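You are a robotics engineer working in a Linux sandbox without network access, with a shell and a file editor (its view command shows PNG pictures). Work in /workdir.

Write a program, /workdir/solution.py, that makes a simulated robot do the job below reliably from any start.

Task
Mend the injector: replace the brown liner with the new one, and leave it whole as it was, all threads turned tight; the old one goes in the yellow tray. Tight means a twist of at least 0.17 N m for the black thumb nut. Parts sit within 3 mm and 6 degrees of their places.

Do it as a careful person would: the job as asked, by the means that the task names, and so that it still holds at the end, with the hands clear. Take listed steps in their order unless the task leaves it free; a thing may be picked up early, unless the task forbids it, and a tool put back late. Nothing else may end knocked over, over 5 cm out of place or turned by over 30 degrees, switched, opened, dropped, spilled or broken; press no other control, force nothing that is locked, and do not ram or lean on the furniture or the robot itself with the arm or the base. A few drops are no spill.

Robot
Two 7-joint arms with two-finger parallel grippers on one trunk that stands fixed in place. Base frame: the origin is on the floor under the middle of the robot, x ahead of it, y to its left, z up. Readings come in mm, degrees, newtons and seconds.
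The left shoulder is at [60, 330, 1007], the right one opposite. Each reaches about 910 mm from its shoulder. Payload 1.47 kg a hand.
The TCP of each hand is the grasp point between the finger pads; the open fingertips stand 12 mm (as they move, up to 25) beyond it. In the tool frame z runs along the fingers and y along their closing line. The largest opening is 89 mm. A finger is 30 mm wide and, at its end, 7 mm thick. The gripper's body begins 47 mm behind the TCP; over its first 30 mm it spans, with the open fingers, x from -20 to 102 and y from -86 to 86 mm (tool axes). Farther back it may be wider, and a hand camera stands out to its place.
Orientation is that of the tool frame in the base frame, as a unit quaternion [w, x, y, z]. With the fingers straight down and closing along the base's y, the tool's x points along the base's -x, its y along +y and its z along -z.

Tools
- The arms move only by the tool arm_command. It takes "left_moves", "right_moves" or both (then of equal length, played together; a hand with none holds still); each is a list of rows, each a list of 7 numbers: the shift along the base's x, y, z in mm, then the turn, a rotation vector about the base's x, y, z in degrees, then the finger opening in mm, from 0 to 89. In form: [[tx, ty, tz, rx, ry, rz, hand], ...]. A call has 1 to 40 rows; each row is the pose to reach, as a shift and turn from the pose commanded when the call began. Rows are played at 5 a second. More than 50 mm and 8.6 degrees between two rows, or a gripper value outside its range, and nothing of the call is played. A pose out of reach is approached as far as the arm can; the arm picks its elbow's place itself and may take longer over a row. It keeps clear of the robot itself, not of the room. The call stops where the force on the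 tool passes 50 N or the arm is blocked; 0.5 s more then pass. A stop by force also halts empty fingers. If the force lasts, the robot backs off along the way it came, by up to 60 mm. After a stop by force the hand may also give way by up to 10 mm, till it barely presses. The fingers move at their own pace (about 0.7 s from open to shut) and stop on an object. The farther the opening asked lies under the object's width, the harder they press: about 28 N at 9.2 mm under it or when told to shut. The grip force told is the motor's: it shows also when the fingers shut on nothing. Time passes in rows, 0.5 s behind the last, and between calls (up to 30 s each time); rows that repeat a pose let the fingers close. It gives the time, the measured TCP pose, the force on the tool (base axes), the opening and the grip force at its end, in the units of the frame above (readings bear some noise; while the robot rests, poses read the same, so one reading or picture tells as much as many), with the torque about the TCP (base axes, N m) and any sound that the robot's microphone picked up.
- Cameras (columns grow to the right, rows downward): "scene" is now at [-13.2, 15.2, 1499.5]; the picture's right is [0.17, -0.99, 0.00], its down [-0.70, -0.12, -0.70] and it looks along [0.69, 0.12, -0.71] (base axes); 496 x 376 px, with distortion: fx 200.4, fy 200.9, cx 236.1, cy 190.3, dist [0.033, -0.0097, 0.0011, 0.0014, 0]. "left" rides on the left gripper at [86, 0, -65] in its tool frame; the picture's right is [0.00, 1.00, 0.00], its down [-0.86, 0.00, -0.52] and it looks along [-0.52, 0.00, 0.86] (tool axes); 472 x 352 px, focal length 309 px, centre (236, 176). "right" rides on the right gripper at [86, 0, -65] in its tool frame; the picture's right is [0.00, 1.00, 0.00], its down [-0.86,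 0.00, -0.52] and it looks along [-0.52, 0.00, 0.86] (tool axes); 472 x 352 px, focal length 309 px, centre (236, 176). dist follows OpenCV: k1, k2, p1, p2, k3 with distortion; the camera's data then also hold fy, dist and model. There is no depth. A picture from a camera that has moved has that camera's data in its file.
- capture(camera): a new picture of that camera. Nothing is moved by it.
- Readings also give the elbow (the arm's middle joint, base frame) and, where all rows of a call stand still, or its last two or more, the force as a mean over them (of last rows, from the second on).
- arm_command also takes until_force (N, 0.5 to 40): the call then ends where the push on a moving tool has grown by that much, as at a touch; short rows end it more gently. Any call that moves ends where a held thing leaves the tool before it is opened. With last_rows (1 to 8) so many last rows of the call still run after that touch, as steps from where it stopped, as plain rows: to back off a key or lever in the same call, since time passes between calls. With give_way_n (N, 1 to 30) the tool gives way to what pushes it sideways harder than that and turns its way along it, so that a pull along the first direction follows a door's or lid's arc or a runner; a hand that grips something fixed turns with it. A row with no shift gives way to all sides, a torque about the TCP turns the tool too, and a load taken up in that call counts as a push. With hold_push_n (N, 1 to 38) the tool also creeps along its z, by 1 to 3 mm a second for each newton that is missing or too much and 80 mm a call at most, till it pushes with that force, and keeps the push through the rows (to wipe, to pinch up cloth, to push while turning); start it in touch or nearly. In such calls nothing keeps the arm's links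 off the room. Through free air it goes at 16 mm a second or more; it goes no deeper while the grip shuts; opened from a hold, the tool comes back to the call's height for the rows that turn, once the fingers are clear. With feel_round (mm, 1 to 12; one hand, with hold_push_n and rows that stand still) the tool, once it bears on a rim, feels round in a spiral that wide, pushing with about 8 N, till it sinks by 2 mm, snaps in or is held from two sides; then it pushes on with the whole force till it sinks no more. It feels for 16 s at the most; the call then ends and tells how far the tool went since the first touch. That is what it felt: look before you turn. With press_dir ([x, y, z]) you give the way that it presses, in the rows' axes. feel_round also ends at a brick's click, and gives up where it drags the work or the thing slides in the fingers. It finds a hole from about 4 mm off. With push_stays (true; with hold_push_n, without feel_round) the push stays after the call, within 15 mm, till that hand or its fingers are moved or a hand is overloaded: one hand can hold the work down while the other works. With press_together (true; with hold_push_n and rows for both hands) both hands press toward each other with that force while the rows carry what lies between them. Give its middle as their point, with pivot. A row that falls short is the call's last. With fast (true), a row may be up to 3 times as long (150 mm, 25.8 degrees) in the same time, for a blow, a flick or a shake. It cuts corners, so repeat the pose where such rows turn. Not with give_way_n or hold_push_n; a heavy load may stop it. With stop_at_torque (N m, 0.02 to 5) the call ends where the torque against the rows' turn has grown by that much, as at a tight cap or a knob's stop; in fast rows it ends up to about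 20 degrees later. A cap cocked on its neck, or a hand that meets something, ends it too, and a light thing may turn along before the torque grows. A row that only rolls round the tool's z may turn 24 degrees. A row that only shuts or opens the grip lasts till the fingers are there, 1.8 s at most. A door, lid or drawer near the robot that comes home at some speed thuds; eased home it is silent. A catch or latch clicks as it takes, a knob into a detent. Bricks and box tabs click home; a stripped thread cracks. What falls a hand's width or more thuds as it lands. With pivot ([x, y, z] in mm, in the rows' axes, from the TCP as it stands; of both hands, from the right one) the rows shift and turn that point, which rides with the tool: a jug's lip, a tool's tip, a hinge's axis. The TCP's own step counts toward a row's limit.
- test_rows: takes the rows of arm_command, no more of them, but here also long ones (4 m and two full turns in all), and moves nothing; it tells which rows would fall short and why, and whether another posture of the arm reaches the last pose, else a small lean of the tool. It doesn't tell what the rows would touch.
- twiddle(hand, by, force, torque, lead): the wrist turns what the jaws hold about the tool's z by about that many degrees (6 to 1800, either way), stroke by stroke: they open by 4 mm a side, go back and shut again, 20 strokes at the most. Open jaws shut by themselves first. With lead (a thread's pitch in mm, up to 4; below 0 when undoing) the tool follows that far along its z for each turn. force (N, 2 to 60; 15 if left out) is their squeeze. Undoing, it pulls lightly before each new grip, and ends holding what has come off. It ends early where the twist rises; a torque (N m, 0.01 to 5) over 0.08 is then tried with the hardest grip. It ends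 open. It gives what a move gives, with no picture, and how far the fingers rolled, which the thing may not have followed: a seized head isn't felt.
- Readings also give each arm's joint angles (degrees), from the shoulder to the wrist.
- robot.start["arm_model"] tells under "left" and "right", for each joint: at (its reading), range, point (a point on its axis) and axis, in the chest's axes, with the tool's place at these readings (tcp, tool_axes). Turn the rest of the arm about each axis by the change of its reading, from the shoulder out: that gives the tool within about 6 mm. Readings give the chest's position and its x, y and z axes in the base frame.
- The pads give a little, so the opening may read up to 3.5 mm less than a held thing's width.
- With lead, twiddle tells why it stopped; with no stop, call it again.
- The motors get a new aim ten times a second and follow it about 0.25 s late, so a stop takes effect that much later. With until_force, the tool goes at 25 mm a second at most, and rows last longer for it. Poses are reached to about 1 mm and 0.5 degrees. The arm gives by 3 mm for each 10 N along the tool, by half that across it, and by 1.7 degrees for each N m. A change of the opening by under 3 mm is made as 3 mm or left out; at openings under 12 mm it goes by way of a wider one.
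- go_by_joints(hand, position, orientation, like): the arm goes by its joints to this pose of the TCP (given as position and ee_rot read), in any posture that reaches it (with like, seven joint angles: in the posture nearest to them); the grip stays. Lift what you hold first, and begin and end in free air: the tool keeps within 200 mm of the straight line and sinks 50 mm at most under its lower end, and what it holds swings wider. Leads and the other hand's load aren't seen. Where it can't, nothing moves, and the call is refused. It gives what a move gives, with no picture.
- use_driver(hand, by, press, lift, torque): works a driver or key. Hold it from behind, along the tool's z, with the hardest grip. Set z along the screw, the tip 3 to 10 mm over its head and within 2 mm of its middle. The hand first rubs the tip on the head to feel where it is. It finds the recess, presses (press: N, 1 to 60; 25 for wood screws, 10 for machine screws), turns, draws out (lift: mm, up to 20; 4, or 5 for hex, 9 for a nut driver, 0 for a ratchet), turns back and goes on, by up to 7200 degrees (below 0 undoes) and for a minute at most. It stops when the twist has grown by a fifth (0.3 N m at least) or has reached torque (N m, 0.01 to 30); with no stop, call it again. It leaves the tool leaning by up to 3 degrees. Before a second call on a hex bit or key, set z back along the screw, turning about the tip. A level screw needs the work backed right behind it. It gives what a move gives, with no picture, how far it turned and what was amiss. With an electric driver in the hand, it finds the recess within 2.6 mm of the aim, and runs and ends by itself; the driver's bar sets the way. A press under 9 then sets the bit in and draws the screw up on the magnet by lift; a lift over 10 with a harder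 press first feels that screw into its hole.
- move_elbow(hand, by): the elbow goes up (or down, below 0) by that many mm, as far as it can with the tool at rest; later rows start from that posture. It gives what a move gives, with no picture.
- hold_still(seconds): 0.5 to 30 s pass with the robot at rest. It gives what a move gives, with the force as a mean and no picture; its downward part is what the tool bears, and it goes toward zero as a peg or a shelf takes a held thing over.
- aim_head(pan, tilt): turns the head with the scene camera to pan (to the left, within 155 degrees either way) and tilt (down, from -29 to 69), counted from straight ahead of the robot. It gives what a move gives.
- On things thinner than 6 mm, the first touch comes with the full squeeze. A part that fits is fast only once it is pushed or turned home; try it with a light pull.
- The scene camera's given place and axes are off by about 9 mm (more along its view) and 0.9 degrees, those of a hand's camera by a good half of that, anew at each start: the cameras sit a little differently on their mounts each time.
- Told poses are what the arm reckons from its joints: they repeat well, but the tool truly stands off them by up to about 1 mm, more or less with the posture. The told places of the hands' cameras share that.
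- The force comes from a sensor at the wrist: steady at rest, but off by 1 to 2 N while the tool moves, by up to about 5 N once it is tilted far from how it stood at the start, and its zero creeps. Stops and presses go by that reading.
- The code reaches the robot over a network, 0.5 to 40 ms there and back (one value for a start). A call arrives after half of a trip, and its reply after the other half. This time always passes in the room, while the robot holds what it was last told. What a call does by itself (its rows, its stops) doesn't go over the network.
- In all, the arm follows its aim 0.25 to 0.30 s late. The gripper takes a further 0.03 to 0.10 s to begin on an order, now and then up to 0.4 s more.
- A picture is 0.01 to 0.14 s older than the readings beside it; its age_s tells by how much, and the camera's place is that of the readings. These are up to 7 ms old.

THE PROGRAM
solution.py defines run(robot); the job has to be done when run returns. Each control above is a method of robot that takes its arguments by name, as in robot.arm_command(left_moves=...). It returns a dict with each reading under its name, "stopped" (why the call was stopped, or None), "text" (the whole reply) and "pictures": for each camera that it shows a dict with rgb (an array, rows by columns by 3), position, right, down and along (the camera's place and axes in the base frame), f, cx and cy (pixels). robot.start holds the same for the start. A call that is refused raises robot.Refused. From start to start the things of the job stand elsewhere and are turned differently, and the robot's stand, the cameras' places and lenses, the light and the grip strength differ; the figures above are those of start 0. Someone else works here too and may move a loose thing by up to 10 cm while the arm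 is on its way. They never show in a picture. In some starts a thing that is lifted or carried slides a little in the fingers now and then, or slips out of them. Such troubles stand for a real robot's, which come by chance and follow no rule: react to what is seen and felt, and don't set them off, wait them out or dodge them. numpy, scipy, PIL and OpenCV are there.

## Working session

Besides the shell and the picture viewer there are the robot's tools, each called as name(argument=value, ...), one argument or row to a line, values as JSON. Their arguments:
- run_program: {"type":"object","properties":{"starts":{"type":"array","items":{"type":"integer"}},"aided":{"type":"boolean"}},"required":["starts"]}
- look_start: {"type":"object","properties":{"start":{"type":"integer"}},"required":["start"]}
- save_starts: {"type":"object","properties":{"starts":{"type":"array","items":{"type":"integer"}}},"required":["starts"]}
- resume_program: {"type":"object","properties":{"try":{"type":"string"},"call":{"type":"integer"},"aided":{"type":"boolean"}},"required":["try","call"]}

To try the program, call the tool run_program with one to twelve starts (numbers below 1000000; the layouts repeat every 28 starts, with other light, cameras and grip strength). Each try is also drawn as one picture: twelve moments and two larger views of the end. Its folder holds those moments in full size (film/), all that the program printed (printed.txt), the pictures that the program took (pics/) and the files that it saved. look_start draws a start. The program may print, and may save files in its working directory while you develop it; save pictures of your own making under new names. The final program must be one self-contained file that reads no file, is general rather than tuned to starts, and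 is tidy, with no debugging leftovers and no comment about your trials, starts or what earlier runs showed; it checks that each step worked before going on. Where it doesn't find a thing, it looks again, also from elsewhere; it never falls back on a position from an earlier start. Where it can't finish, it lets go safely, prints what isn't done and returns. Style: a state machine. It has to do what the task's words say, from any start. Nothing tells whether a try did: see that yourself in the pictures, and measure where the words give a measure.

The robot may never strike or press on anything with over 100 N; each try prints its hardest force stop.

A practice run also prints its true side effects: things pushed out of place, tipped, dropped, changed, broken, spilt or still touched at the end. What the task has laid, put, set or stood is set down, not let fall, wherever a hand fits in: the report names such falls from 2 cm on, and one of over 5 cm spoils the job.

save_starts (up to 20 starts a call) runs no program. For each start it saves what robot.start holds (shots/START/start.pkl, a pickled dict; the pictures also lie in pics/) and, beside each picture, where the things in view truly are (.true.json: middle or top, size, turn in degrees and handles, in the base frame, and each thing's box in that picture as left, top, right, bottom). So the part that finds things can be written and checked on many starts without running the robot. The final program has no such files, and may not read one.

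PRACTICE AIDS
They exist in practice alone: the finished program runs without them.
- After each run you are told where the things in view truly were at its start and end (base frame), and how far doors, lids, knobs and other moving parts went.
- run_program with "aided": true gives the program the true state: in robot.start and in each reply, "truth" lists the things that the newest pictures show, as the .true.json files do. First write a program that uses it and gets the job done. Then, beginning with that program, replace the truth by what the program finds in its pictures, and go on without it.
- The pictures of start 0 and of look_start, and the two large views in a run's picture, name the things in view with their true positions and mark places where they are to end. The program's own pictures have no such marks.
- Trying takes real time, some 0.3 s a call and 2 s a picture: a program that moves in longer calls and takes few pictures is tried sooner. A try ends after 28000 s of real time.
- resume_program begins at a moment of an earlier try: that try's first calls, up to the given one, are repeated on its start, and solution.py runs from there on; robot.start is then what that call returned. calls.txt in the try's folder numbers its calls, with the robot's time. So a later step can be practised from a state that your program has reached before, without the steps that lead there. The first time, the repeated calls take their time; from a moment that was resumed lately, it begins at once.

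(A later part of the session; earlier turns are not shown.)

```bash
cd /workdir/dev; cat p6_world.py p7_plan.py
```

```text
# ---------------------------------------------------------------- what is where

LINER_SEAT, NUT_SEAT, THREAD_LENGTH = 16.0, FLANGE_TOP + BAR_THICK, 5.0
HOVER, LOOKOUT = BENCH + 152.0, BENCH + 240.0


class Part:
    """A loose part. Its place is 'injector', 'holder', 'bench' (standing), 'astray', 'hand', 'tray' or 'lost'.
    Its pose is in the tool's frame while it is held, else in the base frame."""

    def __init__(self, name, shape, width, span, floor, seat, rim, rests):
        marked = shape[2 if shape is HEAD else -1]
        self.name, self.shape, self.colour = name, shape, marked.colour
        self.core = np.outer(np.linspace(marked.low + 2, marked.high - 2, 12), UP)  # its axis where it has that colour
        self.width = width      # its diameter where it is gripped
        self.span = span        # the stretch of its axis where it is gripped
        self.floor = floor      # how far over its foot the fingertips stay
        self.seat = seat        # its pose in the injector's frame
        self.rim = rim          # the height in that frame at which it stands when it misses its hole or pin
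        self.thick = shape[0 if shape is HEAD else -1].high      # its measure where it is gripped along its axis
        self.opening = width + (9.5 if shape is NUT else 14)
        self.reversible = len(shape) == 1
        self.middle = (corners_of(shape).min(0) + corners_of(shape).max(0)) / 2
        self.rests = rests      # the tilts at which it rests, each with how far from it it may be let go
        self.least_share = 0.35 if shape is HEAD else 0.5       # of its outline that shows where it is
        self.least_fill = 0.2 if shape is HEAD else 0.5         # of its core that shows its colour
        self.place, self.pose = 'injector', None
        self.thread = 'on' if shape is NUT else None      # then 'off', 'snug' and 'tight'
        self.lean = 0.0         # the hand's pitch for putting it down
        self.square = True      # whether it sits in the fingers well enough to be fitted
        self.misses = []        # the hand's yaws and pitches that have been tried since it was last lifted

    def opening_for(self, width):
        return max(self.opening, width + 9)

    def turned_over(self, pose):
        return pose @ shift(z=self.thick) @ turn(x=180)

    def on_edge(self):
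        """Its pose, where it is round turned about its axis so that its x is level, as a lying head's bar is."""
        pose = self.pose
        if self.shape is HEAD:
            return pose
        return shift(*pose[:3, 3]) @ turn(z=bearing(pose[:3, 2]) + 90) @ turn(x=tilt_of(pose))


class World:
    """What the robot knows about the things on the bench."""

    def __init__(self, hand):
        self.hand = hand
        self.nuts = [Part(f'the {name} thumb nut', NUT, width=24.4, span=(6.5, 20), floor=5.0,
                          seat=shift(x, 0, NUT_SEAT), rim=STUD_TOP, rests={0: 10, 49: 6, 90: 12, 180: 0})
                     for name, x in (('first', STUD_X), ('second', -STUD_X))]
        self.head = Part('the head', HEAD, width=22.0, span=(10, 35), floor=12.0,
                         seat=shift(z=FLANGE_TOP), rim=STUD_TOP, rests={0: 42, 90: 0, 101: 0, 180: 0})
        self.ring = Part('the seal ring', RING, width=15.7, span=(0, 8.6), floor=1.8,
                         seat=shift(z=FLANGE_TOP), rim=LINER_SEAT + LINER_LENGTH, rests={0: 40, 90: 0})
        self.old, self.new = (Part(name, shape, width=6.35, span=(52, LINER_LENGTH), floor=63.0,
                                   seat=shift(z=LINER_SEAT), rim=FLANGE_TOP, rests={0: 1, 90: 0})
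                              for name, shape in (('the brown liner', OLD_LINER), ('the new liner', NEW_LINER)))
        self.new.place = 'holder'
        self.parts = [*self.nuts, self.head, self.ring, self.old, self.new]
        self.injector = self.holder = self.tray = None
        self.room = self.margin = None
        self.back = np.inf      # where the clutter at the back of the bench begins

    def first(self, *places, but=None):
        return next((part for part in self.parts if part.place in places and part is not but), None)

    def seat_of(self, part):
        return part.seat @ shift(z=THREAD_LENGTH if part.thread == 'off' else 0.0)

    def pose_of(self, part):
        if part.place == 'injector':
            return self.injector @ self.seat_of(part)
        return self.hand.pose @ part.pose if part.place == 'hand' else part.pose

    def gap_under(self, part):
        """How far a part is over its seat."""
        return self.pose_of(part)[2, 3] - BENCH - self.seat_of(part)[2, 3]

    def lose(self, part):
        part.pose, part.place = self.pose_of(part), 'lost'

    def set_holder(self, plan, rod):
        self.holder = plan.find_block(rod[:3, 3], 70, 60, HOLDER_TOP)
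        self.new.pose, self.new.place = rod @ shift(z=HOLDER_FLOOR), 'holder'

    def set_bench(self, plan):
        self.room, self.margin = plan.room(self.injector[:3, 3])
        bare = self.room[:, np.abs(Plan.YS - self.injector[1, 3]) < 300] > 0
        self.back = float(np.percentile((bare * Plan.XS[:, None]).max(0)[bare.any(0)], 10))

    def assembly(self):
        """The shape of the injector with the parts that are on it."""
        shape = list(BODY)
        for part in self.parts:
            if part.place == 'injector':
                shape += moved(part.shape, *self.seat_of(part)[[0, 2], 3])
        return shape

    def scene(self, *without):
        """All known prisms with their poses, but for those of the given parts and shapes."""
        things = [(BODY, self.injector), (HOLDER, self.holder), (TRAY, self.tray)]
        things = [(shape, pose) for shape, pose in things if not any(shape is thing for thing in without)]
        things += [(part.shape, self.pose_of(part)) for part in self.parts
                   if part not in without and part.place not in ('lost', 'tray')]
        return [item for shape, pose in things if pose is not None for item in placed(shape, pose)]

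    def cruising_height(self, pitch):
        """The height at which the hand and its load pass over everything, on the way to this pitch."""
        held = self.first('hand')
        top = max(apply(pose, prism.corners())[:, 2].max() for prism, pose in self.scene(held))
        points = corners_of(finger_shape(20))
        if held:
            points = np.vstack([points, apply(held.pose, corners_of(held.shape))])
        hang = max(-apply(stance([0, 0, 0], 0, angle), points)[:, 2].min()
                   for angle in np.linspace(self.hand.pitch, pitch, 6))
        return max(HOVER, top + hang + (40 if held is self.head and not held.square else 14))

    def sight(self, name, shape, others, pictures, known, guesses):
        """The pose of a thing that stands on the bench about where it stood or, if that fits clearly better, about
        where it is guessed to be."""
        fits = []
        for start in (known, *(aligned(guess, known) for guess in guesses)):
            def pose(numbers):
                return start @ shift(*numbers[:2]) @ turn(z=numbers[2])

            numbers, marks = fit_edges(steady_views(pictures, shape, others, pose), [8, 8, 6], (8, 5, 3, 2, 2),
                                       leeway=1.0 if len(pictures) == 1 else 1.6)
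            share, count = pooled(marks)
            dbg(name, pose(numbers)[:3, 3] - known[:3, 3], wrap(yaw_of(pose(numbers)) - yaw_of(known)), share, count)
            fits.append((share * (count >= 40) if start is known else share * (count >= 100) - 0.1, pose(numbers)))
        merit, pose = best_of(fits)
        if merit < 0.6:
            raise Trouble(f"{name} isn't where it was")
        return pose

    def sight_injector(self, *pictures, guesses=()):
        others = self.scene(BODY, *(part for part in self.parts if part.place == 'injector'))
        self.injector = self.sight('the injector', self.assembly(), others, pictures, self.injector, guesses)

    def sight_tray(self, *pictures, guesses=()):
        self.tray = self.sight('the tray', TRAY_OUTSIDE, self.scene(TRAY), pictures, self.tray, guesses)

    def sight_part(self, part, pictures, start, sigmas, radii=(10, 6, 4, 3, 2), frame=None, least=6):
        """Fits a part's outline to pictures, shifting and turning it in the given frame or its own. Gives its pose,
        and the share of its outline that was seen, if that makes so many points at least."""
        frame = start if frame is None else frame
        others = self.scene(part)

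        def pose(numbers):
            return frame @ nudge(numbers) @ inverse(frame) @ start

        items = steady_views(pictures, part.shape, others, pose)
        numbers, marks = fit_edges(items, np.maximum(sigmas, 1e-3), radii, spacing=1.5)
        share, count = pooled(marks)
        dbg(part.name, part.place, numbers, share, count)
        return pose(numbers), share * (count >= least)

    def stands_there(self, part, pictures, doubt=0.0):
        """Whether pictures show a standing part about where it stood. If so, its place is corrected."""
        pose, share = self.sight_part(part, pictures, part.pose, [8, 8, 0, 0, 0, 10 * (part is self.head)])
        if share > part.least_share + doubt:
            part.pose = pose
        return share > part.least_share + doubt

    def is_seated(self, part, pictures):
        """Whether pictures show a part in its place on the injector."""
        seat = self.injector @ self.seat_of(part)
        pose, share = self.sight_part(part, pictures, seat, [0.5, 0.5, 4, 0, 0, 0], (6, 4, 3, 2))
        aside, over = apart(pose[:3, 3], seat[:3, 3]), pose[2, 3] - seat[2, 3]
        return share > part.least_share and aside < 2 and -7 < over < (7 if part.thread == 'on' else 3)

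    def find_again(self, pictures):
        """Notes where pictures show the injector, the tray and the holder, which may have been moved."""
        plan = Plan(pictures)
        for sight, (score, pose) in ((self.sight_injector, plan.find_slab('teal', 150, 120, PLATE_TOP)),
                                     (self.sight_tray, plan.find_slab('yellow', 130, 110, 18))):
            if score > 0.55:
                with suppress(Trouble):
                    sight(*pictures, guesses=[pose, pose @ turn(z=90)])
        score, pose = plan.find_rod('blue', 40, 78)
        dbg('again', 'rod', score, pose[:3, 3])
        if self.new.place in ('holder', 'lost') and score > 0.45 and apart(pose[:3, 3], self.injector[:3, 3]) > 80:
            self.set_holder(plan, pose)

    def lies_in_tray(self, part, pictures):
        """Whether pictures show most of a liner on the tray's floor."""
        floor = np.stack(np.meshgrid(np.arange(-60, 61), np.arange(-50, 51), TRAY_FLOOR + 3), -1)[:, :, 0]
        area = Plan(pictures, placed(TRAY, self.tray)).presence(part.colour, apply(self.tray, floor), 0.5).sum()
        dbg('area', area)
        return area > 0.3 * part.width * LINER_LENGTH

    def identify(self, part, pictures, spot):
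        """Finds how a part lies near a spot: at one of the tilts at which it rests, or leaning on something. Tells
        whether it is there."""
        plan = Plan(pictures, self.scene(part))
        liking = -np.linalg.norm(Plan.GRID - at(spot, 0), axis=2) / 100
        spot = next(plan.find_specks(part.colour, part.width, np.where(liking > -0.6, liking, -np.inf)), spot)
        ground = plan.scene + placed(WORKTOP, shift(z=BENCH))

        def rate(pose, change, free):
            frame = shift(*apply(pose, part.middle))
            start = frame @ change @ inverse(frame) @ pose
            sigmas = [3, 3, 2, free, free, 6]
            pose, share = self.sight_part(part, pictures, start, sigmas, (6, 3, 2, 2), frame, 3 * part.width)
            gap = distance_to(ground, apply(pose, edges_of(part.shape))).min()
            fill = plan.presence(part.colour, apply(pose, part.core)[None], untold=0.5).mean()
            dbg('fit', tilt_of(pose), share, gap, fill)
            return share - 0.01 * free - 0.04 * max(abs(gap) - 1.5, 0) - max(part.least_fill - fill, 0), pose

        resting = best_of(rate(pose, turn(z=yaw), 0) for tilt in part.rests
                          for pose in plan.find_poses(part.shape, part.colour, spot, tilt)
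                          for yaw in (np.arange(0, 180, 12) if part is self.head and tilt in (0, 180) else [0]))
        leaning = best_of(rate(pose, shift(), 6) for pose in plan.find_poses(part.shape, part.colour, spot, None))
        for change in np.random.default_rng(0).normal(size=(40, 6)) * [2, 2, 2, 6, 6, 4]:
            if part is self.head and max(resting[0], leaning[0]) < 0.5:
                leaning = best_of([leaning, rate(leaning[1], nudge(change), 6)])
        merit, pose = best_of([resting, leaning])
        if merit < part.least_share:
            return False
        if part.reversible and pose[2, 2] < 0:
            pose = part.turned_over(pose)
        part.pose, part.place = aligned(pose, part.pose), 'astray'
        return True


# ---------------------------------------------------------------- where to grip and where to put down

LEAST_PITCH, MOST_PITCH, TRAY_PITCH = -60.0, 30.0, -45.0
DROP = 18.0     # how far over its resting place a small part may be let go, where the fingers can't get lower


class Obstacles:
    """What the hand has to keep clear of while it deals with a part."""

    def __init__(self, world, part, width, also=()):
        self.back, self.scene = world.back, [*world.scene(part), *also]
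        self.points = np.vstack([apply(pose, edges_of([prism])) for prism, pose in self.scene])
        self.gripper = gripper_shape(part.opening_for(width))
        self.gripper_points = edges_of(self.gripper, 10.0)

    def distance(self, points):
        behind = self.back + 0.5 * (points[:, 2] - BENCH) - points[:, 0]
        return float(min(behind.min(), distance_to(self.scene, points).min()))

    def clearance(self, tool):
        return min(self.distance(apply(tool, self.gripper_points)),
                   distance_to(placed(self.gripper, tool), self.points).min())


class Planner:
    """Chooses the hand's poses. A choice is (merit, position, yaw, pitch, ...)."""

    def __init__(self, hand, world):
        self.hand, self.world = hand, world

    def yaws(self, spot, first, spacing):
        """Yaws that the last joint allows at a spot."""
        middle = self.hand.mid_yaw(spot)
        offsets = wrap(first - middle + np.arange(0, 360, spacing))
        return middle + offsets[np.abs(offsets) < ROLL_RANGE]

    def possible(self, choices, obstacles):
        """The choices that the arm reaches and at which the hand comes down clear of everything, the best first."""
        rated, choices = [], sorted(choices, key=lambda choice: choice[0])
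        while choices or rated:
            if choices and (not rated or choices[-1][0] + 35 > rated[-1][0]):
                merit, position, yaw, pitch, *rest = choices.pop()
                slack = self.hand.slack(stance(position + 35 * UP, yaw, pitch))
                if slack > 3 and obstacles.clearance(stance(position, yaw, pitch)) > 0.2:
                    clear = min(obstacles.clearance(stance(position + rise * UP, yaw, pitch)) for rise in (12, 35, 60))
                    if clear > 0.2:
                        rated.append((merit + 0.5 * min(slack, 25) + 1.5 * min(clear, 15), position, yaw, pitch, *rest))
                        rated.sort(key=lambda choice: choice[0])
                continue
            _, position, yaw, pitch, *rest = rated.pop()
            if not pitch or self.hand.can_reach(position, yaw, pitch, self.world.cruising_height(pitch)):
                dbg('choice', position, yaw, pitch, *rest)
                yield (position, yaw, pitch, *rest)

    def grasp(self, part, pose, plain, must_gain=False):
        """How to grip a plainly standing part with an upright hand, or another so as to turn it upright or nearer to it
        or, failing that, to carry it as it is: the position, yaw and pitch, the pitch for putting it down, and whether
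        it then stands."""
        choices = []
        for pose in [pose, part.turned_over(pose)] if part.reversible and not plain else [pose]:
            spot, axis = pose[:3, 3], pose[:3, 2]
            first, spacing = (bearing(axis), 180) if 15 < tilt_of(pose) < 165 else (yaw_of(pose), 15 if plain else 30)
            for yaw in self.yaws(spot, first, spacing):
                slant = float(np.degrees(np.arctan2(axis @ heading(yaw), axis[2])))
                for pitch, lean, merit in self.swings(part, slant, plain, must_gain):
                    stands = abs(slant - lean + pitch) < 15
                    merit += self.liking(part, pose, yaw) - 0.03 * abs(yaw - self.hand.yaw)
                    merit -= sum(40 for tried in part.misses if length(np.subtract(tried, (yaw, pitch))) < 20)
                    places = self.finger_places(part, pose, plain, (yaw, pitch, lean), stands, not must_gain)
                    choices += [(merit + hold, position, yaw, pitch, lean, stands) for hold, position in places]
        plate = placed(HEAD[:1], pose) if part is self.world.head and not plain else ()
        return next(self.possible(choices, Obstacles(self.world, part, part.width, plate)), None)

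    def axial_grasp(self, part):
        """The position, yaw and pitch for gripping a part that lies on its side along its axis: the head by its bar,
        beside the neck, and the others by their ends."""
        pose, head, choices = part.on_edge(), part is self.world.head, []
        if abs(pose[2, 1]) < (0.55 if head else 0.9):
            return None
        asides = (33, 42, 51) if head else (0, 6, 11, 11 + part.width / 4)
        depths = (4, -2, -7) if head else (0.4 * part.width, 0.15 * part.width)
        yaws, middle = self.yaws(pose[:3, 3], yaw_of(pose), 180), apply(pose, part.thick / 2 * UP)
        for aside, side, depth, yaw, pitch in product(asides, (1, -1), depths, yaws, (0.0, -20.0, 20.0, -40.0)):
            tips = middle + side * aside * pose[:3, 0] + (15 * abs(np.sin(np.radians(pitch))) - depth) * UP
            along = stance(tips, yaw, pitch)[:3, 2]
            if head or (tips - middle) @ along > 0.1 * part.width:
                merit = 3 * depth - 1.6 * aside - abs(pitch) - 0.03 * abs(yaw - self.hand.yaw)
                choices.append((merit, tips - fingertip(part.thick) * along, yaw, pitch))
        neck = placed(HEAD[1:3], pose) if head else ()
        return next(self.possible(choices, Obstacles(self.world, part, part.thick, neck)), None)

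    def can_grip(self, part):
        return self.grasp(part, part.pose, part.place == 'bench') or self.axial_grasp(part)

    def swings(self, part, slant, plain, must_gain):
        """Pitches for gripping and for putting down a part whose axis slants so, and their merit."""
        leaning = (-15.0, -30.0, -45.0, LEAST_PITCH, 15.0, MOST_PITCH)
        if plain:
            leaning = () if must_gain else (-20.0, -40.0, MOST_PITCH)
        for pitch in (0.0, *leaning):
            if part is self.world.old:
                yield pitch, TRAY_PITCH, -0.6 * abs(wrap(slant + pitch - TRAY_PITCH - 90, 180)) - 0.2 * abs(pitch)
                continue
            aims = [(wrap(slant - side * tilt), leeway, 160 - tilt) for tilt, leeway in part.rests.items()
                    for side in ((1, -1) if tilt else (1,)) if not tilt or tilt < abs(slant) - 20]
            for swing, leeway, merit in aims + [(0.0, 0, 0)] * (not must_gain):
                lean = round(float(np.clip(pitch + swing, LEAST_PITCH, MOST_PITCH)), 1)
                missing = abs(pitch + swing - lean)
                if missing < leeway + 0.1:
                    yield pitch, lean, merit - 0.6 * missing - 0.12 * (abs(pitch) + abs(lean)) - 25 * bool(pitch)

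    def liking(self, part, pose, yaw):
        """The camera is to look along the injector's bar, and the head is to go back the way round that it was."""
        injector = self.world.injector
        if part is self.world.head or part is self.world.ring and part.place == 'injector':
            along = abs(wrap(yaw - yaw_of(pose), 180)) < 5
            fitting = wrap(yaw - yaw_of(pose) + yaw_of(injector) - self.hand.mid_yaw(injector[:3, 3]))
            return 25.0 * along + 50.0 * (tilt_of(pose) < 15 and abs(fitting) < ROLL_RANGE - 10)
        return 0.0

    def finger_places(self, part, pose, plain, angles, stands, off_centre):
        """Positions of the TCP at which the pads cover much of the part's axis, and their merit; if asked, also some
        to either side. The fingers' corners stay over what the part rests on, now and when it is put down."""
        yaw, pitch, lean = angles
        across, _, along = stance([0, 0, 0], yaw, pitch)[:3, :3].T
        down = (stance([0, 0, 0], yaw, pitch) @ inverse(stance([0, 0, 0], yaw, lean)))[:3, :3] @ -UP
        axis = apply(pose, np.outer(np.arange(part.span[0] + 0.5, part.span[1]), UP))
        aside, ahead = (values.ravel() for values in np.meshgrid(np.arange(-20, 20.1, 1.0), np.arange(-4, 22, 0.5)))
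        tips = axis.mean(0) + np.outer(aside, across) + np.outer(ahead, along)
        corners = tips[:, None] + np.outer([15, -15], across)
        offsets = axis - axis.mean(0)
        inside = np.minimum(15 - np.abs(offsets @ across - aside[:, None]), ahead[:, None] - offsets @ along)
        covered = np.clip(inside / 4, 0, 1).sum(1)
        body = apply(pose, corners_of(part.shape))
        drop = np.maximum((corners @ down).max(1) - (body @ down).max() + (part.floor if stands else 1.0), 0)
        allowed = (covered >= min(3, part.width / 8)) & ((drop <= DROP) | (part is self.world.old))
        if part is self.world.head or part.place == 'injector':
            allowed &= apply(inverse(pose), corners)[..., 2].min(1) >= part.floor - 0.01
        if part is self.world.head and not plain:
            way = np.array([rise * UP - back * along for rise in (0, 8, 16, 24) for back in (0, 8, 16, 24, 32)])
            edges = apply(inverse(pose), corners[allowed][:, :, None] + way)
            allowed[allowed] = HEAD[0].distance(edges * [0, 1, 1]).min((1, 2), initial=np.inf) > 2
        merit = 2 * np.minimum(covered, 8) + 0.3 * covered - 0.8 * drop * (part is not self.world.old)
        merit -= 0.15 * np.abs(aside)
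        ground = body[:, 2].min() + min(1.8, part.width / 12)
        for height in (ground, BENCH + PLATE_TOP + 1) if not plain and ground < BENCH + PLATE_TOP else (ground,):
            ratings = np.where(allowed & (corners[..., 2].min(1) >= height - 0.01), merit, -np.inf)
            for offset in (0, 5, -5, 10, -10) if off_centre else (0,):
                rating = np.where(aside == aside[ratings.argmax()] + offset, ratings, -np.inf) - 25 * bool(offset)
                if np.isfinite(rating.max()):
                    yield float(rating.max()) - abs(offset), tips[rating.argmax()] - fingertip(part.width) * along

    def rest(self, part, yaw, pitch, height):
        """For the TCP over the origin: its height when the held part or a finger touches a level at the given height,
        and the part's corners then."""
        tool = stance([0, 0, 0], yaw, pitch)
        body = apply(tool @ part.pose, corners_of(part.shape))
        rise = height - min(body[:, 2].min(), apply(tool, corners_of(finger_shape(self.hand.width)))[:, 2].min())
        return rise, body + rise * UP

    def parking(self, part):
        """The position, yaw and pitch for setting the held part down on bare bench, well away from its edges. The best
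        place is kept for the head. A part that doesn't sit squarely in the fingers is put, if may be, where the hand
        can get a better grip on it."""
        hand, world, obstacles = self.hand, self.world, Obstacles(self.world, part, self.hand.width)
        tilt = tilt_of(stance([0, 0, 0], 0, part.lean) @ part.pose)
        stands = (min(tilt, 180 - tilt) if part.reversible else tilt) < part.rests[0] + 4
        spacing = 5 if stands else 16
        cells = Plan.GRID[::spacing, ::spacing].reshape(-1, 3)
        reach = np.linalg.norm(cells - at(hand.shoulder, 0), axis=1)
        cells, reach = (values[(world.room[Plan.cells(cells)] > 32) & (reach < 690)] for values in (cells, reach))
        cost = np.linalg.norm(cells - at(world.injector[:3, 3], 0), axis=1) + np.maximum(reach - 600, 0) * 0.9
        cost += np.maximum(130 - world.margin[Plan.cells(cells)], 0) * 1.5
        if part is not world.head:
            cramped = np.maximum(52 - world.room[Plan.cells(cells)], 0)
            kept = world.head.pose[:3, 3] if world.head.place == 'bench' else cells[np.argmin(cost + 20 * cramped)]
            cost += 0.5 * np.maximum(150 - np.linalg.norm(cells - at(kept, 0), axis=1), 0)
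        free = []
        for cell in cells[np.argsort(cost)]:
            choices = []
            for yaw in self.yaws(cell, hand.mid_yaw(cell), 22.5):
                rise, body = self.rest(part, yaw, part.lean, BENCH)
                position = at(cell - body.mean(0), rise)
                body = np.linspace(body, body.mean(0), 4).reshape(-1, 3) + at(position, 0)
                if world.room[Plan.cells(body)].min() > 16 and obstacles.distance(body) > 32:
                    merit = -0.03 * abs(yaw - hand.yaw) - 0.05 * abs(yaw - hand.mid_yaw(cell))
                    choices.append((merit, position, yaw, part.lean))
            for choice in self.possible(choices, obstacles):
                pose = stance(*choice) @ part.pose
                gap = apply(pose, corners_of(part.shape))[:, 2].min() - BENCH
                pose = upright(pose) if stands else shift(z=-gap) @ pose
                if part.square or self.grasp(part, pose, stands, True):
                    return choice
                free.append(choice)
        if not free:
            raise Trouble('there is no free place on the bench')
        return free[0]

    def discarding(self, part):
        """The position, yaw and pitch for laying the held liner in the tray, as nearly level as may be."""
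        middle, choices = self.world.tray[:3, 3], []
        for pitch in (TRAY_PITCH, -30.0, -15.0, 0.0):
            for yaw in self.hand.mid_yaw(middle) + np.arange(-60, 61, 15):
                rise, body = self.rest(part, yaw, pitch, BENCH + TRAY_FLOOR + 1)
                position = at(middle - 0.7 * body.mean(0), rise)
                merit = BENCH - body[:, 2].mean() - 0.02 * abs(yaw - self.hand.mid_yaw(middle))
                choices.append((merit, position, yaw, pitch))
        return next(self.possible(choices, Obstacles(self.world, part, part.width)), None)

    def fitting_yaw(self, part):
        """The yaw for fitting the held part: with the camera along the bar if the hand is upright."""
        hand, world = self.hand, self.world
        seat = world.injector @ world.seat_of(part)
        if part is world.head:
            first = yaw_of(seat) - yaw_of(stance([0, 0, 0], 0) @ part.pose)
            return self.yaws(seat[:3, 3], first, 180)[0]
        if not part.lean:
            return hand.easy_yaw(seat[:3, 3], yaw_of(seat))
        choices, obstacles = [], Obstacles(world, part, part.width)
        for yaw in self.yaws(seat[:3, 3], yaw_of(seat), 15):
            position = seat[:3, 3] - (stance([0, 0, 0], yaw, part.lean) @ part.pose)[:3, 3]
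            clear = obstacles.clearance(stance(position + (DROP + 10) * UP, yaw, part.lean))
            choices.append((2 * min(clear, 12), position + 65 * UP, yaw, part.lean))
        for _, yaw, _ in self.possible(choices, obstacles):
            return yaw
        raise Trouble(f'the hand has no way to fit {part.name}')
```

```bash
cd /workdir/dev; cat t_case.py; cat off.py | head -60; cat debug.py; for s in 6 18 22 0; do grep -m1 "injector \[" ../runs/036_start$s/log.txt | cut -c1-200; done
```

```text
exec(open('/workdir/dev/t_plan.py').read().split("if __name__")[0])
src=open('/workdir/dev/t_why.py').read(); exec(src[src.index('def why'):src.index("if __name__=='__main__'")])
NAMES=['black thumb nut','black thumb nut','injector head','graphite seal ring','brown liner','new liner']
def case(run,s,v):
    r=R(); r.start=pickle.load(open(f'/workdir/shots/{s%28}/start.pkl','rb')); r.test_rows=lambda **k: {'text':'every row is in reach'}
    h=Hand(r,'left'); w=World(h); d=f'/workdir/runs/{run}_start{s}/'
    ck=pickle.load(open(sorted(glob.glob(d+'ck*.pkl'))[0],'rb')); vars(w).update(ck['world']); h.reply=ck['reply']
    k=pickle.load(open(d+f'v{v:03d}.pkl','rb'))['known']; w.injector,w.tray,w.holder=k['injector'],k['tray'],k['holder']; fix_holder(w,d,ck)
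    for p,q in zip(w.parts,k['parts']): p.place,p.pose,p.thread=q
    ps=[load(d+f'v{j:03d}.pkl') for j in range(v-3,v+1)]
    return h,w,Planner(h,w),w.parts[k['part']],ps
if __name__=='__main__':
  for a in sys.argv[1:]:
    run,s,v=a.split(':'); h,w,pl,part,ps=case(run,int(s),int(v))
    ts=[t for p in ps for t in true(p,NAMES[w.parts.index(part)])]; t=min(ts,key=lambda t:min([apart(t['centre'],q.pose[:3,3]) if q.place=='bench' and q is not part else 99 for q in w.parts]+[60])*-1 if t['centre'][2]<800 else 0)
    ok=w.identify(part,ps,np.array(t['centre'],float))
    print(a,part.name,'true',t['centre'],t['tilt'],'ident',ok,apply(part.pose,part.middle),round(tilt_of(part.pose)),'reach %.0f back %.0f'%(apart(part.pose[:3,3],h.shoulder),w.back))
    if tilt_of(part.pose)<6 and part is not w.old: part.pose,part.place=upright(part.pose),'bench'
    print('  ',pl.grasp(part,part.pose,part.place=='bench'))
    from collections import Counter
    print('  ',Counter((p,r) for y,p,r in why(h,w,pl,part,part.pose)).most_common(14))
    print('  ',cycle(h,w,pl,part,part.pose,part.place=='bench')[0])
def dbg(*a): print(*a)
import pickle,glob,sys,time
for f in('p1_geom','p2_model','p3_fit','p4_find','p5_hand','p6_world','p7_plan','p8_job'): exec(open(f'/workdir/dev/{f}.py').read())
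np.set_printoptions(precision=2,suppress=True,linewidth=170)
def load(f,mount=None):
    d=pickle.load(open(f,'rb')); p=Picture(d['data']); p.tool=d['tool']; p.mount=d['mount'] if mount is None else mount
    p.pose=p.tool@p.mount; p.fingers=placed(finger_shape(d['width'],1.5),p.tool); p.truth=[t for t in d['truth'] or [] if 'centre' in t]; p.width=d['width']; return p
def true(p,name):
    return [t for t in p.truth or [] if t['name']==name]
def draw(p,scene,sc=3,crop=None):
    im=cv2.resize(p.rgb.astype('u1'),None,fx=sc,fy=sc,interpolation=cv2.INTER_CUBIC)
    for pr,pose in scene:
        eye=apply(inverse(pose),p.pose[:3,3]); pts,_=pr.silhouette(eye,1.5)
        top=np.vstack([np.linspace(a,b,max(2,int(length(a-b)/2))) for a,b in zip(pr.outline,np.roll(pr.outline,1,0))])
        pts=np.vstack([pts,np.c_[top,np.full(len(top),pr.high)]])
        for u,v in (p.project(apply(pose,pts))+0.5)*sc-0.5: cv2.circle(im,(int(round(u)),int(round(v))),1 if sc>4 else 0,(255,0,255),-1)
    if crop: im=im[crop[1]*sc:crop[3]*sc,crop[0]*sc:crop[2]*sc]
    return im
def save(ims,cols,name='/tmp/a.png'):
    while len(ims)%cols: ims.append(ims[0]*0)
    cv2.imwrite(name,np.vstack([np.hstack(ims[i:i+cols]) for i in range(0,len(ims),cols)])[...,::-1])
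WHOLE=BODY+moved(HEAD,0,76)+moved(NUT,45,86)+moved(NUT,-45,86)


# ======== development logging, checkpoints and made-up drops
import pickle as _pickle, time as _time, builtins as _builtins, glob as _glob
np.set_printoptions(precision=1, suppress=True, linewidth=250)
_LOG = []
_LAST = {}
_LOGF = open('log.txt', 'w')
_look = Hand.look
def _logged_look(self):
    p = _look(self)
    job = _LAST.get('job'); w = job.world
    _LOG.append(1)
    known = dict(injector=w.injector, tray=w.tray, holder=w.holder, parts=[(q.place, q.pose, q.thread) for q in w.parts], part=w.parts.index(job.part) if job.part else None)
    _pickle.dump(dict(data=_LAST['pic'], tool=p.tool, width=self.width, mount=self.mount, truth=_LAST.get('truth'), clock=self.reply['clock'], tag=_LAST.get('tag'), state=_LAST.get('state'), known=known), open('v%03d.pkl' % (len(_LOG) - 1), 'wb'))
    return p
Hand.look = _logged_look
class _Spy:
    def __init__(s, robot):
        s.r = robot; s.start = robot.start; s.Refused = robot.Refused; s.f = open('trace.txt', 'w'); s.n = 0
    def __getattr__(s, name):
        def call(**kw):
            if name == 'arm_command' and _LAST.get('drop'): kw = _LAST['drop'](s, kw)
            s.n += 1
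            r = getattr(s.r, name)(**kw)
            if name == 'capture':
                _LAST['pic'] = r['pictures'][kw['camera']]; _LAST['truth'] = r.get('truth')
                s.f.write('%d capture %s v%03d\n' % (s.n, kw['camera'], len(_LOG)))
            elif 'clock' in r and 'left_position' in r:
                rows = kw.get('left_moves')
                arg = ('%dx%s' % (len(rows), np.round(rows[-1], 1)) if rows else '') + ''.join(' %s=%s' % (k, v) for k, v in kw.items() if not k.endswith('_moves') and k not in ('like', 'orientation'))
                ex = ' | '.join(l for l in r['text'].split('\n') if not l.startswith(('clock', 'left_', 'right_', 'chest', 'head pan', 'left joints', 'right joints')))
                s.f.write('%d %.1f %s %s -> %s w%.1f g%.0f F%s T%s J%s %s\n' % (s.n, r['clock'], name[:3], arg, r['left_position'], r['left_width'], r['left_grasp_force'], r['left_ft_force'], r['left_ft_torque'], [round(j) for j in r['left_joint angles']], ex[:260]))
                _LAST['clock'] = r['clock']
            _LAST['n'] = s.n
            s.f.flush()
            return r
        return call
def _state_of(job):
    h, w = job.hand, job.world
    return dict(hand={k: v for k, v in vars(h).items() if k not in ('robot', 'reply')}, reply={k: v for k, v in h.reply.items() if k not in ('pictures', 'truth')},
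                world={k: v for k, v in vars(w).items() if k in ('injector', 'holder', 'tray', 'room', 'margin', 'back')},
                parts=[{k: v for k, v in vars(p).items() if k in ('place', 'pose', 'thread', 'lean', 'square', 'misses')} for p in w.parts],
                job=dict(focus=job.focus, pulled=job.pulled, troubles=job.troubles), n=_LAST.get('n', 0))
def _restore(robot, d):
    job = Job.__new__(Job); h = Hand.__new__(Hand); vars(h).update(d['hand']); h.robot = robot; h.reply = d['reply']
    job.robot, job.hand, job.world, job.part = robot, h, World(h), None
    job.planner = Planner(h, job.world); vars(job.world).update(d['world']); vars(job).update(d['job'])
    for p, q in zip(job.world.parts, d['parts']): vars(p).update(q)
    return job
def dbg(*a):
    if a[0] == '==':
        job = a[-1]; a = a[:-1]; _LAST['job'] = job; _LAST['state'] = a[1]
        if _time.time() - _LAST.setdefault('t0', _time.time()) > CFG.get('cap', 1500): raise SystemError('real time cap')
        if a[1] == 'decide':
            _pickle.dump(_state_of(job), open('ck%04d.pkl' % _LAST.get('n', 0), 'wb'))
            if CFG.get('until') and eval(CFG['until'], dict(w=job.world, left=_LAST.get('wanted'))): raise SystemExit
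            return
        _plan_drop(job, a[1])
    _builtins.print('[%d %.0fs v%d]' % (_LAST.get('n', 0), _LAST.get('clock', 0), len(_LOG) - 1), *[round(float(x), 2) if isinstance(x, (float, np.floating)) else x for x in a], file=_LOGF, flush=True)
def print(*a):
    dbg('!!', *a)
    if a[0].startswith(('The inj', 'Not done')): _builtins.print(a[0][:60])
_RNG = None
def _plan_drop(job, state):
    """Opens the fingers for a moment somewhere in a carry, to practise what follows a slip."""
    _LAST['drop'] = None
    wanted = _LAST.setdefault('wanted', None)
    if wanted is None:
        wanted = _LAST['wanted'] = list(CFG.get('drops', []))
        if CFG.get('random'):
            options = CFG.get('options', [(k, 'park') for k in range(4)] + [(4, 'discard')] + [(k, 'fit') for k in (0, 1, 2, 3, 5)])
            wanted += [options[i] for i in _RNG.choice(len(options), CFG['random'], replace=False)]
    key = (job.world.parts.index(job.part), state) if job.part else None
    if key not in wanted: return
    wanted.remove(key)
    left = [int(_RNG.integers(*CFG.get('rows', (1, 22))))]
    def hook(spy, kw):
        rows = kw['left_moves']
        if not job.hand.holding: return kw
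        if len(rows) < left[0]:
            left[0] -= len(rows); return kw
        _LAST['drop'] = None
        k = max(left[0] - 1, 0)
        rows = rows[:k] + [r[:6] + [job.part.width + 6] for r in (rows[k:] + rows[-1:] * 3)[:3]]
        dbg('DROP', job.part.name, k)
        spy.n += 1
        spy.r.arm_command(left_moves=rows)
        return dict(left_moves=[[0.0] * 6 + [job.hand.opening]] * 3)
    _LAST['drop'] = hook
def run(robot):
    global _RNG
    t = _time.time(); spy = _Spy(robot)
    _RNG = np.random.default_rng([CFG.get('salt', 0), int(abs(sum(robot.start.get('left_position', [0])) * 10))])
    try:
        if CFG.get('resume'):
            d = _pickle.load(open(CFG['resume'], 'rb')); job = _restore(spy, d); spy.n = _LAST['n'] = d['n']
            job.run(job.decide)
        else:
            job = Job(spy); job.run(job.prepare)
    except SystemExit: _builtins.print('enough')
    finally: dbg('real time %.0f s' % (_time.time() - t))
[24 29s v10] injector [520.2 131.8 750. ] 129.46 tray 0.81 [572. -72. 750.] holder 0.81 [596. 370. 750.]
[24 25s v10] injector [695.8 199.3 750. ] 89.26 tray 0.81 [786. -26. 750.] holder 0.81 [758. 424. 750.]
[24 25s v10] injector [591.6  58.8 750. ] 120.11 tray 0.8 [ 586. -162.  750.] holder 0.71 [614. 314. 750.]
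[24 29s v10] injector [670.2 250.5 750. ] 79.82 tray 0.81 [716.  16. 750.] holder 0.73 [742. 424. 750.]
```

```bash
cd /workdir/dev; cat p1_geom.py p2_model.py p5_hand.py
```

```text
"""Replaces the liner of an injector.

The left hand undoes both thumb nuts, sets them, the head and the seal ring down on the bench, lays the brown liner in
the yellow tray, puts the new liner in, fits the ring, the head and the nuts again and tightens the nuts against the
twist at the wrist. Things are found by their colours and placed by laying their outlines on the hand camera's
pictures. Job is the state machine: `decide` picks each next state from where the parts are, and a step that fails
its check leads by way of `recover` and `search` back to it.
"""

from contextlib import suppress
from itertools import product

import cv2
import numpy as np
from scipy.spatial.transform import Rotation

BENCH = 750.0
UP = np.array([0.0, 0.0, 1.0])


# ---------------------------------------------------------------- poses (4 x 4 matrices, mm and degrees)

def shift(x=0.0, y=0.0, z=0.0):
    pose = np.eye(4)
    pose[:3, 3] = x, y, z
    return pose


def turn(x=0.0, y=0.0, z=0.0):
    pose = np.eye(4)
    pose[:3, :3] = Rotation.from_rotvec([x, y, z], degrees=True).as_matrix()
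    return pose


def inverse(pose):
    back = np.eye(4)
    back[:3, :3] = pose[:3, :3].T
    back[:3, 3] = -pose[:3, :3].T @ pose[:3, 3]
    return back


def apply(pose, points):
    return np.asarray(points, float) @ pose[:3, :3].T + pose[:3, 3]


def nudge(six):
    return shift(*six[:3]) @ turn(*six[3:])


def rotvec(pose):
    return Rotation.from_matrix(pose[:3, :3]).as_rotvec(degrees=True)


def bearing(vector):
    return float(np.degrees(np.arctan2(vector[1], vector[0])))


def heading(degrees):
    return np.array([np.cos(np.radians(degrees)), np.sin(np.radians(degrees)), 0.0])


def wrap(degrees, period=360.0):
    return (degrees + period / 2) % period - period / 2


def length(vector):
    return float(np.linalg.norm(vector))


def at(position, height):
    return np.array([position[0], position[1], height], float)


def yaw_of(pose):
    return bearing(pose[:3, 0])


def tilt_of(pose):
    return float(np.degrees(np.arccos(np.clip(pose[2, 2], -1, 1))))


def upright(pose):
    """The pose of standing on the bench at that place."""
    return shift(*at(pose[:3, 3], BENCH)) @ turn(z=yaw_of(pose))


def aligned(pose, other):
    """Of a pose and its half turn, the one whose x is nearer to the other's."""
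    return pose @ turn(z=180) if pose[:3, 0] @ other[:3, 0] < 0 else pose


def apart(one, other):
    """The distance between two places as seen from above."""
    return length(np.subtract(one[:2], other[:2]))


# ---------------------------------------------------------------- shapes

def disc(diameter, x=0.0, corners=24):
    angles = np.arange(corners) * 2 * np.pi / corners
    return np.stack([x + diameter / 2 * np.cos(angles), diameter / 2 * np.sin(angles)], 1)


def slab(long, wide, radius=0.0):
    points = []
    for quarter, (sx, sy) in enumerate([(1, 1), (-1, 1), (-1, -1), (1, -1)]):
        middle = np.array([sx * (long / 2 - radius), sy * (wide / 2 - radius)])
        for angle in np.linspace(0, 90, 5) if radius else [0]:
            points.append(middle + radius * heading(90 * quarter + angle)[:2])
    return np.array(points)


class Prism:
    """A convex outline drawn out from z = low to z = high. A flat one is a mark on a face."""

    def __init__(self, colour, outline, low, high):
        self.colour, self.outline, self.low, self.high = colour, outline, low, high
        sides = np.roll(outline, -1, 0) - outline
        normals = np.stack([sides[:, 1], -sides[:, 0], 0 * sides[:, 0]], 1)
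        normals /= np.linalg.norm(normals, axis=1)[:, None]
        self.normals = np.vstack([normals, UP, -UP])
        self.offsets = np.r_[(normals[:, :2] * outline).sum(1), high, -low]
        self.middle = np.r_[outline.mean(0), (low + high) / 2]

    def entry(self, eye, rays, grow=0.0):
        """For each ray, the multiple of it at which it enters the prism (inf for a miss)."""
        room = self.offsets + grow - self.normals @ eye
        rate = rays @ self.normals.T
        rate[np.abs(rate) < 1e-9] = 1e-9
        reach = room / rate
        enter = np.where(rate < 0, reach, -np.inf).max(1)
        leave = np.where(rate > 0, reach, np.inf).min(1)
        return np.where((enter <= leave + 1e-9) & (leave > 0), enter, np.inf)

    def distance(self, points):
        return (points @ self.normals.T - self.offsets).max(-1)

    def corners(self):
        return np.vstack([np.c_[self.outline, np.full(len(self.outline), z)] for z in (self.low, self.high)])

    def silhouette(self, eye, spacing):
        """Points on the outline seen from the eye, and the outline's direction at each."""
        count = len(self.outline)
        facing = self.normals @ eye > self.offsets
        side, lower, upper = facing[:count], *np.split(self.corners(), 2)
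        if self.low == self.high:
            edges = [(upper, np.roll(upper, -1, 0), np.full(count, facing[-2]))]
        else:
            edges = [(upper, np.roll(upper, -1, 0), side != facing[-2]),
                     (lower, np.roll(lower, -1, 0), side != facing[-1]),
                     (lower, upper, side != np.roll(side, 1))]
        points, tangents = [np.zeros((0, 3))], [np.zeros((0, 3))]
        for starts, ends, used in edges:
            for start, end in zip(starts[used], ends[used]):
                span = length(end - start)
                steps = max(1, int(span / spacing))
                points.append(start + np.outer((np.arange(steps) + 0.5) / steps, end - start))
                tangents.append(np.tile((end - start) / span, (steps, 1)))
        return np.vstack(points), np.vstack(tangents)


def corners_of(shape):
    return np.vstack([prism.corners() for prism in shape])


def edges_of(shape, spacing=4.0):
    """Points along all edges of a shape."""
    points = []
    for prism in shape:
        lower, upper = np.split(prism.corners(), 2)
        for starts, ends in ((lower, upper), (lower, np.roll(lower, 1, 0)), (upper, np.roll(upper, 1, 0))):
            count = int(np.linalg.norm(ends - starts, axis=1).max() / spacing) + 1
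            points.append(np.linspace(starts, ends, count, endpoint=False).reshape(-1, 3))
    return np.vstack(points)


def moved(shape, x=0.0, z=0.0):
    return [Prism(prism.colour, prism.outline + [x, 0], prism.low + z, prism.high + z) for prism in shape]


# Each shape stands on z = 0 of its own frame. The injector's bar runs along its x.
PLATE_TOP, FLANGE_TOP, STUD_TOP, STUD_X, BAR_THICK = 10.5, 76.0, 99.0, 45.0, 10.0
LINER_LENGTH, HOLDER_TOP, HOLDER_FLOOR, TRAY_FLOOR, TRAY_RIM = 78.0, 35.0, 4.0, 4.0, 24.0
BODY = [Prism('teal', slab(150, 120), 0, PLATE_TOP),
        Prism('column', slab(48, 44.5, 3), PLATE_TOP, 68.5),
        Prism('grey', slab(115, 36.5, 9), 68.5, FLANGE_TOP),
        *(Prism('steel', disc(5, x, 8), FLANGE_TOP, STUD_TOP) for x in (STUD_X, -STUD_X))]
HEAD = [Prism('grey', slab(112, 30.2, 8), 0, BAR_THICK), Prism('grey', disc(23), BAR_THICK, 23),
        Prism('green', disc(20.3), 23, 35.5), Prism('red', disc(5.2, 0, 12), 36, 36),
        *(Prism('hole', disc(5.5, x, 12), BAR_THICK, BAR_THICK) for x in (STUD_X, -STUD_X))]
NUT = [Prism('black', disc(13), 0, 6.5), Prism('black', disc(24.4), 6.5, 20)]
RING = [Prism('black', disc(15.7), 0, 8.6)]
OLD_LINER = [Prism('brown', disc(6.35, 0, 12), 0, LINER_LENGTH)]
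NEW_LINER = [Prism('blue', disc(6.35, 0, 12), 0, LINER_LENGTH)]
WORKTOP = [Prism('bench', slab(4000, 4000), -100, 0)]
HOLDER = [Prism('white', slab(72, 62, 4), 0, HOLDER_TOP)]
TRAY = [Prism('yellow', slab(130, 110), 0, TRAY_FLOOR),
        *(Prism('yellow', slab(4, 110) + [x, 0], 0, TRAY_RIM) for x in (63, -63)),
        *(Prism('yellow', slab(130, 4) + [0, y], 0, TRAY_RIM) for y in (53, -53))]
TRAY_OUTSIDE = [Prism('yellow', slab(121, 101, 8), 0, 20.5), Prism('yellow', slab(130, 110, 9), 20.5, 23)]


def fingertip(opening):
    """How far the fingertips stand beyond the TCP."""
    return float(np.interp(opening, [25, 33, 40, 60, 89], [24.7, 24.2, 23.7, 20.6, 11.6]))


def finger_shape(opening, grow=0.0):
    """Pads, ribs and links of both fingers in the tool's frame."""
    tip, shape = fingertip(opening), []
    for side in (1, -1):
        for wide, thick, low, high in ((30, 7, tip - 40, tip), (22, 12.5, tip - 40, tip - 9), (32, 21, -60, tip - 34)):
            outline = slab(wide + 2 * grow, thick + grow) + [0, side * (opening + thick + grow) / 2]
            shape.append(Prism('finger', outline, low, high + grow))
    return shape


def gripper_shape(opening):
    """The fingers and, with some room to spare, their knuckles, the gripper's body, the camera and the wrist, in the
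    tool's frame."""
    boxes = ((24, opening + 70, 0, -60, -22), (24, 0.7 * opening + 118, 0, -85, -33), (62, 114, 7, -77, -43),
             (84, 114, 0, -160, -70), (30, 42, -46, -122, -79), (76, 40, 70, -135, -56), (120, 120, 0, -320, -160))
    return finger_shape(opening) + [Prism('body', slab(long, wide) + [x, 0], low, high)
                                    for long, wide, x, low, high in boxes]


def contrast_table():
    """The step of colour, as weights of red, green and blue, from a face to what lies beside it."""
    brightness = np.ones(3) / 3
    table = {('red', 'green'): np.array([-0.5, 0.5, 0.0]), ('hole', 'grey'): brightness}
    for dark in ('black', 'teal', 'brown'):
        for light in ('grey', 'bench', 'white', 'yellow'):
            table[dark, light], table[light, dark] = brightness, -brightness
    for light in ('grey', 'bench', 'white'):
        table['green', light] = np.array([0.7, -0.3, 0.0])
        table['blue', light] = np.array([0.7, 0.0, -0.3])
    table['green', 'yellow'] = table['blue', 'yellow'] = np.array([1.0, 0.0, 0.0])
    table['yellow', 'bench'] = np.array([-0.3, 0.0, 1.0])
    table['grey', 'bench'] = np.array([0.6, 0.4, -0.6])
    table['green', 'teal'] = np.array([0.0, -1.0, 0.5])
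    table['black', 'teal'] = np.array([0.0, 0.5, 0.5])
    table['blue', 'teal'] = np.array([0.0, 0.0, -1.0])
    table['brown', 'teal'] = np.array([-0.5, 0.25, 0.25])
    return table


CONTRAST = contrast_table()
WEAK_EDGE = 3.0
PIXEL_ORIGIN = -0.5




# ---------------------------------------------------------------- the hand

class Trouble(Exception):
    """A step didn't work."""


class Slipped(Trouble):
    """The held thing has left the fingers."""


class Hopeless(Trouble):
    """The job can't be finished."""


ROLL_RANGE = 150.0      # how far the last joint is used, either way


def stance(position, yaw, pitch=0.0):
    """The tool's pose. At yaw 0 its camera looks along x; a pitch above 0 swings the fingers that way."""
    return shift(*position) @ turn(z=yaw) @ turn(y=180 - pitch)


class Hand:
    """One arm with its gripper and camera. Its yaw is counted on through the range of the last joint."""
    STRETCH, WRIST_BACK, WRIST_ASIDE = 641.0, 247.0, 76.0

    def __init__(self, robot, side):
        self.robot, self.side = robot, side
        self.sense = 1 if side == 'left' else -1
        self.shoulder = np.add(robot.start['chest position'], robot.start['arm_model'][side]['point'][0])
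        self.reply = robot.start
        self.opening = 89.0
        self.holding = False
        self.mount = inverse(self.pose) @ Picture(robot.start['pictures'][side]).told

    def reading(self, name):
        return np.array(self.reply[f'{self.side}_{name}'], float)

    @property
    def position(self):
        return self.reading('position')

    @property
    def width(self):
        return float(self.reading('width'))

    @property
    def pose(self):
        pose = shift(*self.position)
        pose[:3, :3] = Rotation.from_quat(np.roll(self.reading('ee_rot'), -1)).as_matrix()
        return pose

    @property
    def yaw(self):
        expected = self.mid_yaw(self.position) + self.sense * self.reading('joint angles')[6]
        return expected + wrap(bearing(self.pose[:3, 1]) - 90 - expected)

    @property
    def pitch(self):
        fingers = self.pose[:3, 2]
        return float(np.degrees(np.arctan2(fingers @ heading(self.yaw), -fingers[2])))

    @property
    def twist(self):
        return float(self.reading('ft_torque')[2])

    @property
    def contorted(self):
        """Whether the elbow or the wrist has wandered far from the plain posture, or the hand tips sideways."""
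        _, _, upper, _, fore, bend, last = self.reading('joint angles')
        return max(abs(upper), abs(fore)) > 60 or bend < 0 or abs(last) > 170 or abs(self.pose[2, 1]) > 0.05

    def mid_yaw(self, position):
        """The yaw at which the last joint stands in the middle of its range."""
        return bearing(position - self.shoulder) + 180 * self.sense

    def easy_yaw(self, position, yaw):
        """Of a yaw and its opposite, the one that suits the last joint."""
        liked = self.mid_yaw(position) - 45 * self.sense
        return liked + wrap(yaw - liked, 180)

    def slack(self, pose):
        """By how much the arm could stretch beyond this pose."""
        fingers = pose[:3, 2]
        arm = pose[:3, 3] - self.WRIST_BACK * fingers - self.shoulder
        aside = arm - (arm @ fingers) * fingers
        return self.STRETCH - length(arm - self.WRIST_ASIDE * aside / length(aside))

    def within_reach(self, position, spare=12.0, yaw=0.0, pitch=0.0):
        """The nearest place that the hand reaches."""
        position = np.array(position, float)
        while self.slack(stance(position, yaw, pitch)) < spare:
            position = position - heading(bearing(position - self.shoulder))
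        return position

    def play(self, rows, **options):
        """Plays rows of shift and turn with the present opening. Tells whether they ran to their end."""
        rows = [[float(value) for value in (*row, self.opening)] for row in rows]
        self.reply = self.robot.arm_command(**{self.side + '_moves': rows}, **options)
        if self.holding and (self.width < self.opening + 2 or 'left the tool' in (self.reply['stopped'] or '')):
            self.holding = False
            raise Slipped('it slipped out of the fingers')
        return not self.reply['stopped']

    def path(self, start, goal, step):
        """Poses on the straight way between two stances, drawn in where the arm wouldn't reach."""
        spare = min(8.0, *(self.slack(stance(end[:3], *end[3:])) - 0.1 for end in (start, goal)))
        spots = np.array([np.r_[self.within_reach(spot[:3], spare, *spot[3:]), spot[3:]]
                          for spot in np.linspace(start, goal, 100)])
        shifts, turns = (np.linalg.norm(gaps, axis=1) for gaps in np.hsplit(np.diff(spots, axis=0), [3]))
        effort = np.r_[0, np.cumsum(np.maximum(shifts / step, turns / 8))]
        marks = np.linspace(0, effort[-1], int(effort[-1]) + 2)[1:]
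        return np.stack([np.interp(marks, effort, column) for column in spots.T], 1)

    def rows_to(self, spots):
        back = inverse(self.pose)
        return [[*(spot[:3] - self.position), *rotvec(stance(spot[:3], *spot[3:]) @ back)] for spot in spots]

    def can_reach(self, position, yaw, pitch, height):
        """Asks whether the arm can go over to a place at the given height, and down to it."""
        now, over = (np.r_[self.within_reach(at(spot, height), 3, *angles), angles]
                     for spot, angles in ((self.position, (self.yaw, self.pitch)), (position, (yaw, pitch))))
        spots = self.path(now, over, 35.0)
        rows = self.rows_to([*spots[::len(spots) // 30 + 1], over, np.r_[position, yaw, pitch]])
        reply = self.robot.test_rows(**{self.side + '_moves': [[*map(float, row), self.opening] for row in rows]})
        dbg('test', position, yaw - self.mid_yaw(position), pitch, reply['text'][:300])
        return 'every row is in reach' in reply['text']

    def go(self, position=None, yaw=None, pitch=0.0, step=35.0, within=1.5):
        """Goes to a pose through free air and makes sure that it got there."""
        goal = np.r_[self.position if position is None else position, self.yaw if yaw is None else yaw, pitch]
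        for attempt in range(8):
            now = np.r_[self.position, self.yaw, self.pitch]
            off, askew = length((goal - now)[:3]), length((goal - now)[3:])
            if off < (within if attempt < 3 else 1.5) and askew < (0.7 if attempt < 3 else 1.5):
                return
            spots = self.path(now, goal, step)
            rows = self.rows_to(spots[:21])
            if not self.play(rows + rows[-1:] * (len(spots) <= 21)):
                raise Trouble('the hand was stopped on its way')
            if 'out of reach' in self.reply['text'] and length(self.position - goal[:3]) > off - 2 > 0:
                break
        raise Trouble('a pose is out of reach')

    def slide(self, way, step=10.0, **options):
        """Shifts the hand without turning it. Tells whether it went all the way."""
        way = np.asarray(way, float)
        count = int(np.clip(np.ceil(length(way) / step), 1, 39))
        rows = [[*(way * k / count), 0, 0, 0] for k in range(1, count + 1)]
        return self.play(rows + rows[-1:], **options)

    def touch(self, way, force=2.0, step=1.5):
        """Shifts the hand till it meets something. Tells whether it did."""
        return not self.slide(way, step, until_force=force)

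    def roll(self, degrees, step=22.5, opening=None, rise=0.0, **options):
        """Turns the upright hand about its own axis, after setting its fingers and its height or else coming to
        rest. Tells whether it went all the way."""
        count = int(np.ceil(abs(degrees) / step)) or 1
        rows = [[0, 0, rise, 0, 0, degrees * k / count] for k in range(1, count + 1)]
        if opening is not None:
            self.opening, self.holding = opening, False
            return self.play([[0] * 6, [0] * 6, [0, 0, rise, 0, 0, 0]] + rows, **options)
        return self.play(rows + rows[-1:] * 2, **options)

    def move_to(self, position, force=3.0, step=1.2):
        """Goes toward a place through what may be in the way. Tells by how much it fell short."""
        for attempt in range(4):
            before = self.position
            if not self.touch(position - before, force, step):
                return 0.0
            if attempt and length(self.position - before) < 1.0:
                break
        return length(position - self.position)

    def open_to(self, opening):
        if opening != self.opening:
            self.opening, self.holding = min(opening, 89.0), False
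            self.play([[0] * 6] * 2)

    def grip(self, width):
        """Shuts the fingers on a thing of this width."""
        self.opening = max(0.0, width - 10)
        self.play([[0] * 6] * 3)
        self.check_grip(width)

    def check_grip(self, width):
        if abs(self.width - width + 0.4) > 2.0:
            raise Trouble(f'the fingers shut to {self.width:.1f} mm instead of {width:.1f}')
        self.holding = True

    def unwind(self, position, yaw):
        """Goes by the joints to a pose with the fingers down, in the plain posture with the elbow up."""
        first, last = -bearing(position - self.shoulder), yaw - self.mid_yaw(position)
        like = [self.sense * first, 20, 0, 90, 0, 70, self.sense * last]
        orientation = np.roll(Rotation.from_matrix(stance(position, yaw)[:3, :3]).as_quat(), 1)
        self.reply = self.robot.go_by_joints(hand=self.side, position=[float(value) for value in position],
                                             orientation=orientation.tolist(), like=[float(value) for value in like])

    def free_wrist(self):
        """Rolls the hand back if the last joint is near an end of its range."""
        last = self.sense * self.reading('joint angles')[6]
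        if abs(last) > ROLL_RANGE:
            self.play([[0, 0, 0, *(np.sign(last) * angle * self.pose[:3, 2])] for angle in (20, 40, 60)])

    def look(self):
        picture = Picture(self.robot.capture(camera=self.side)['pictures'][self.side])
        picture.tool = self.pose
        picture.pose = picture.tool @ self.mount
        picture.fingers = placed(finger_shape(self.width, 1.5), picture.tool)
        return picture
```

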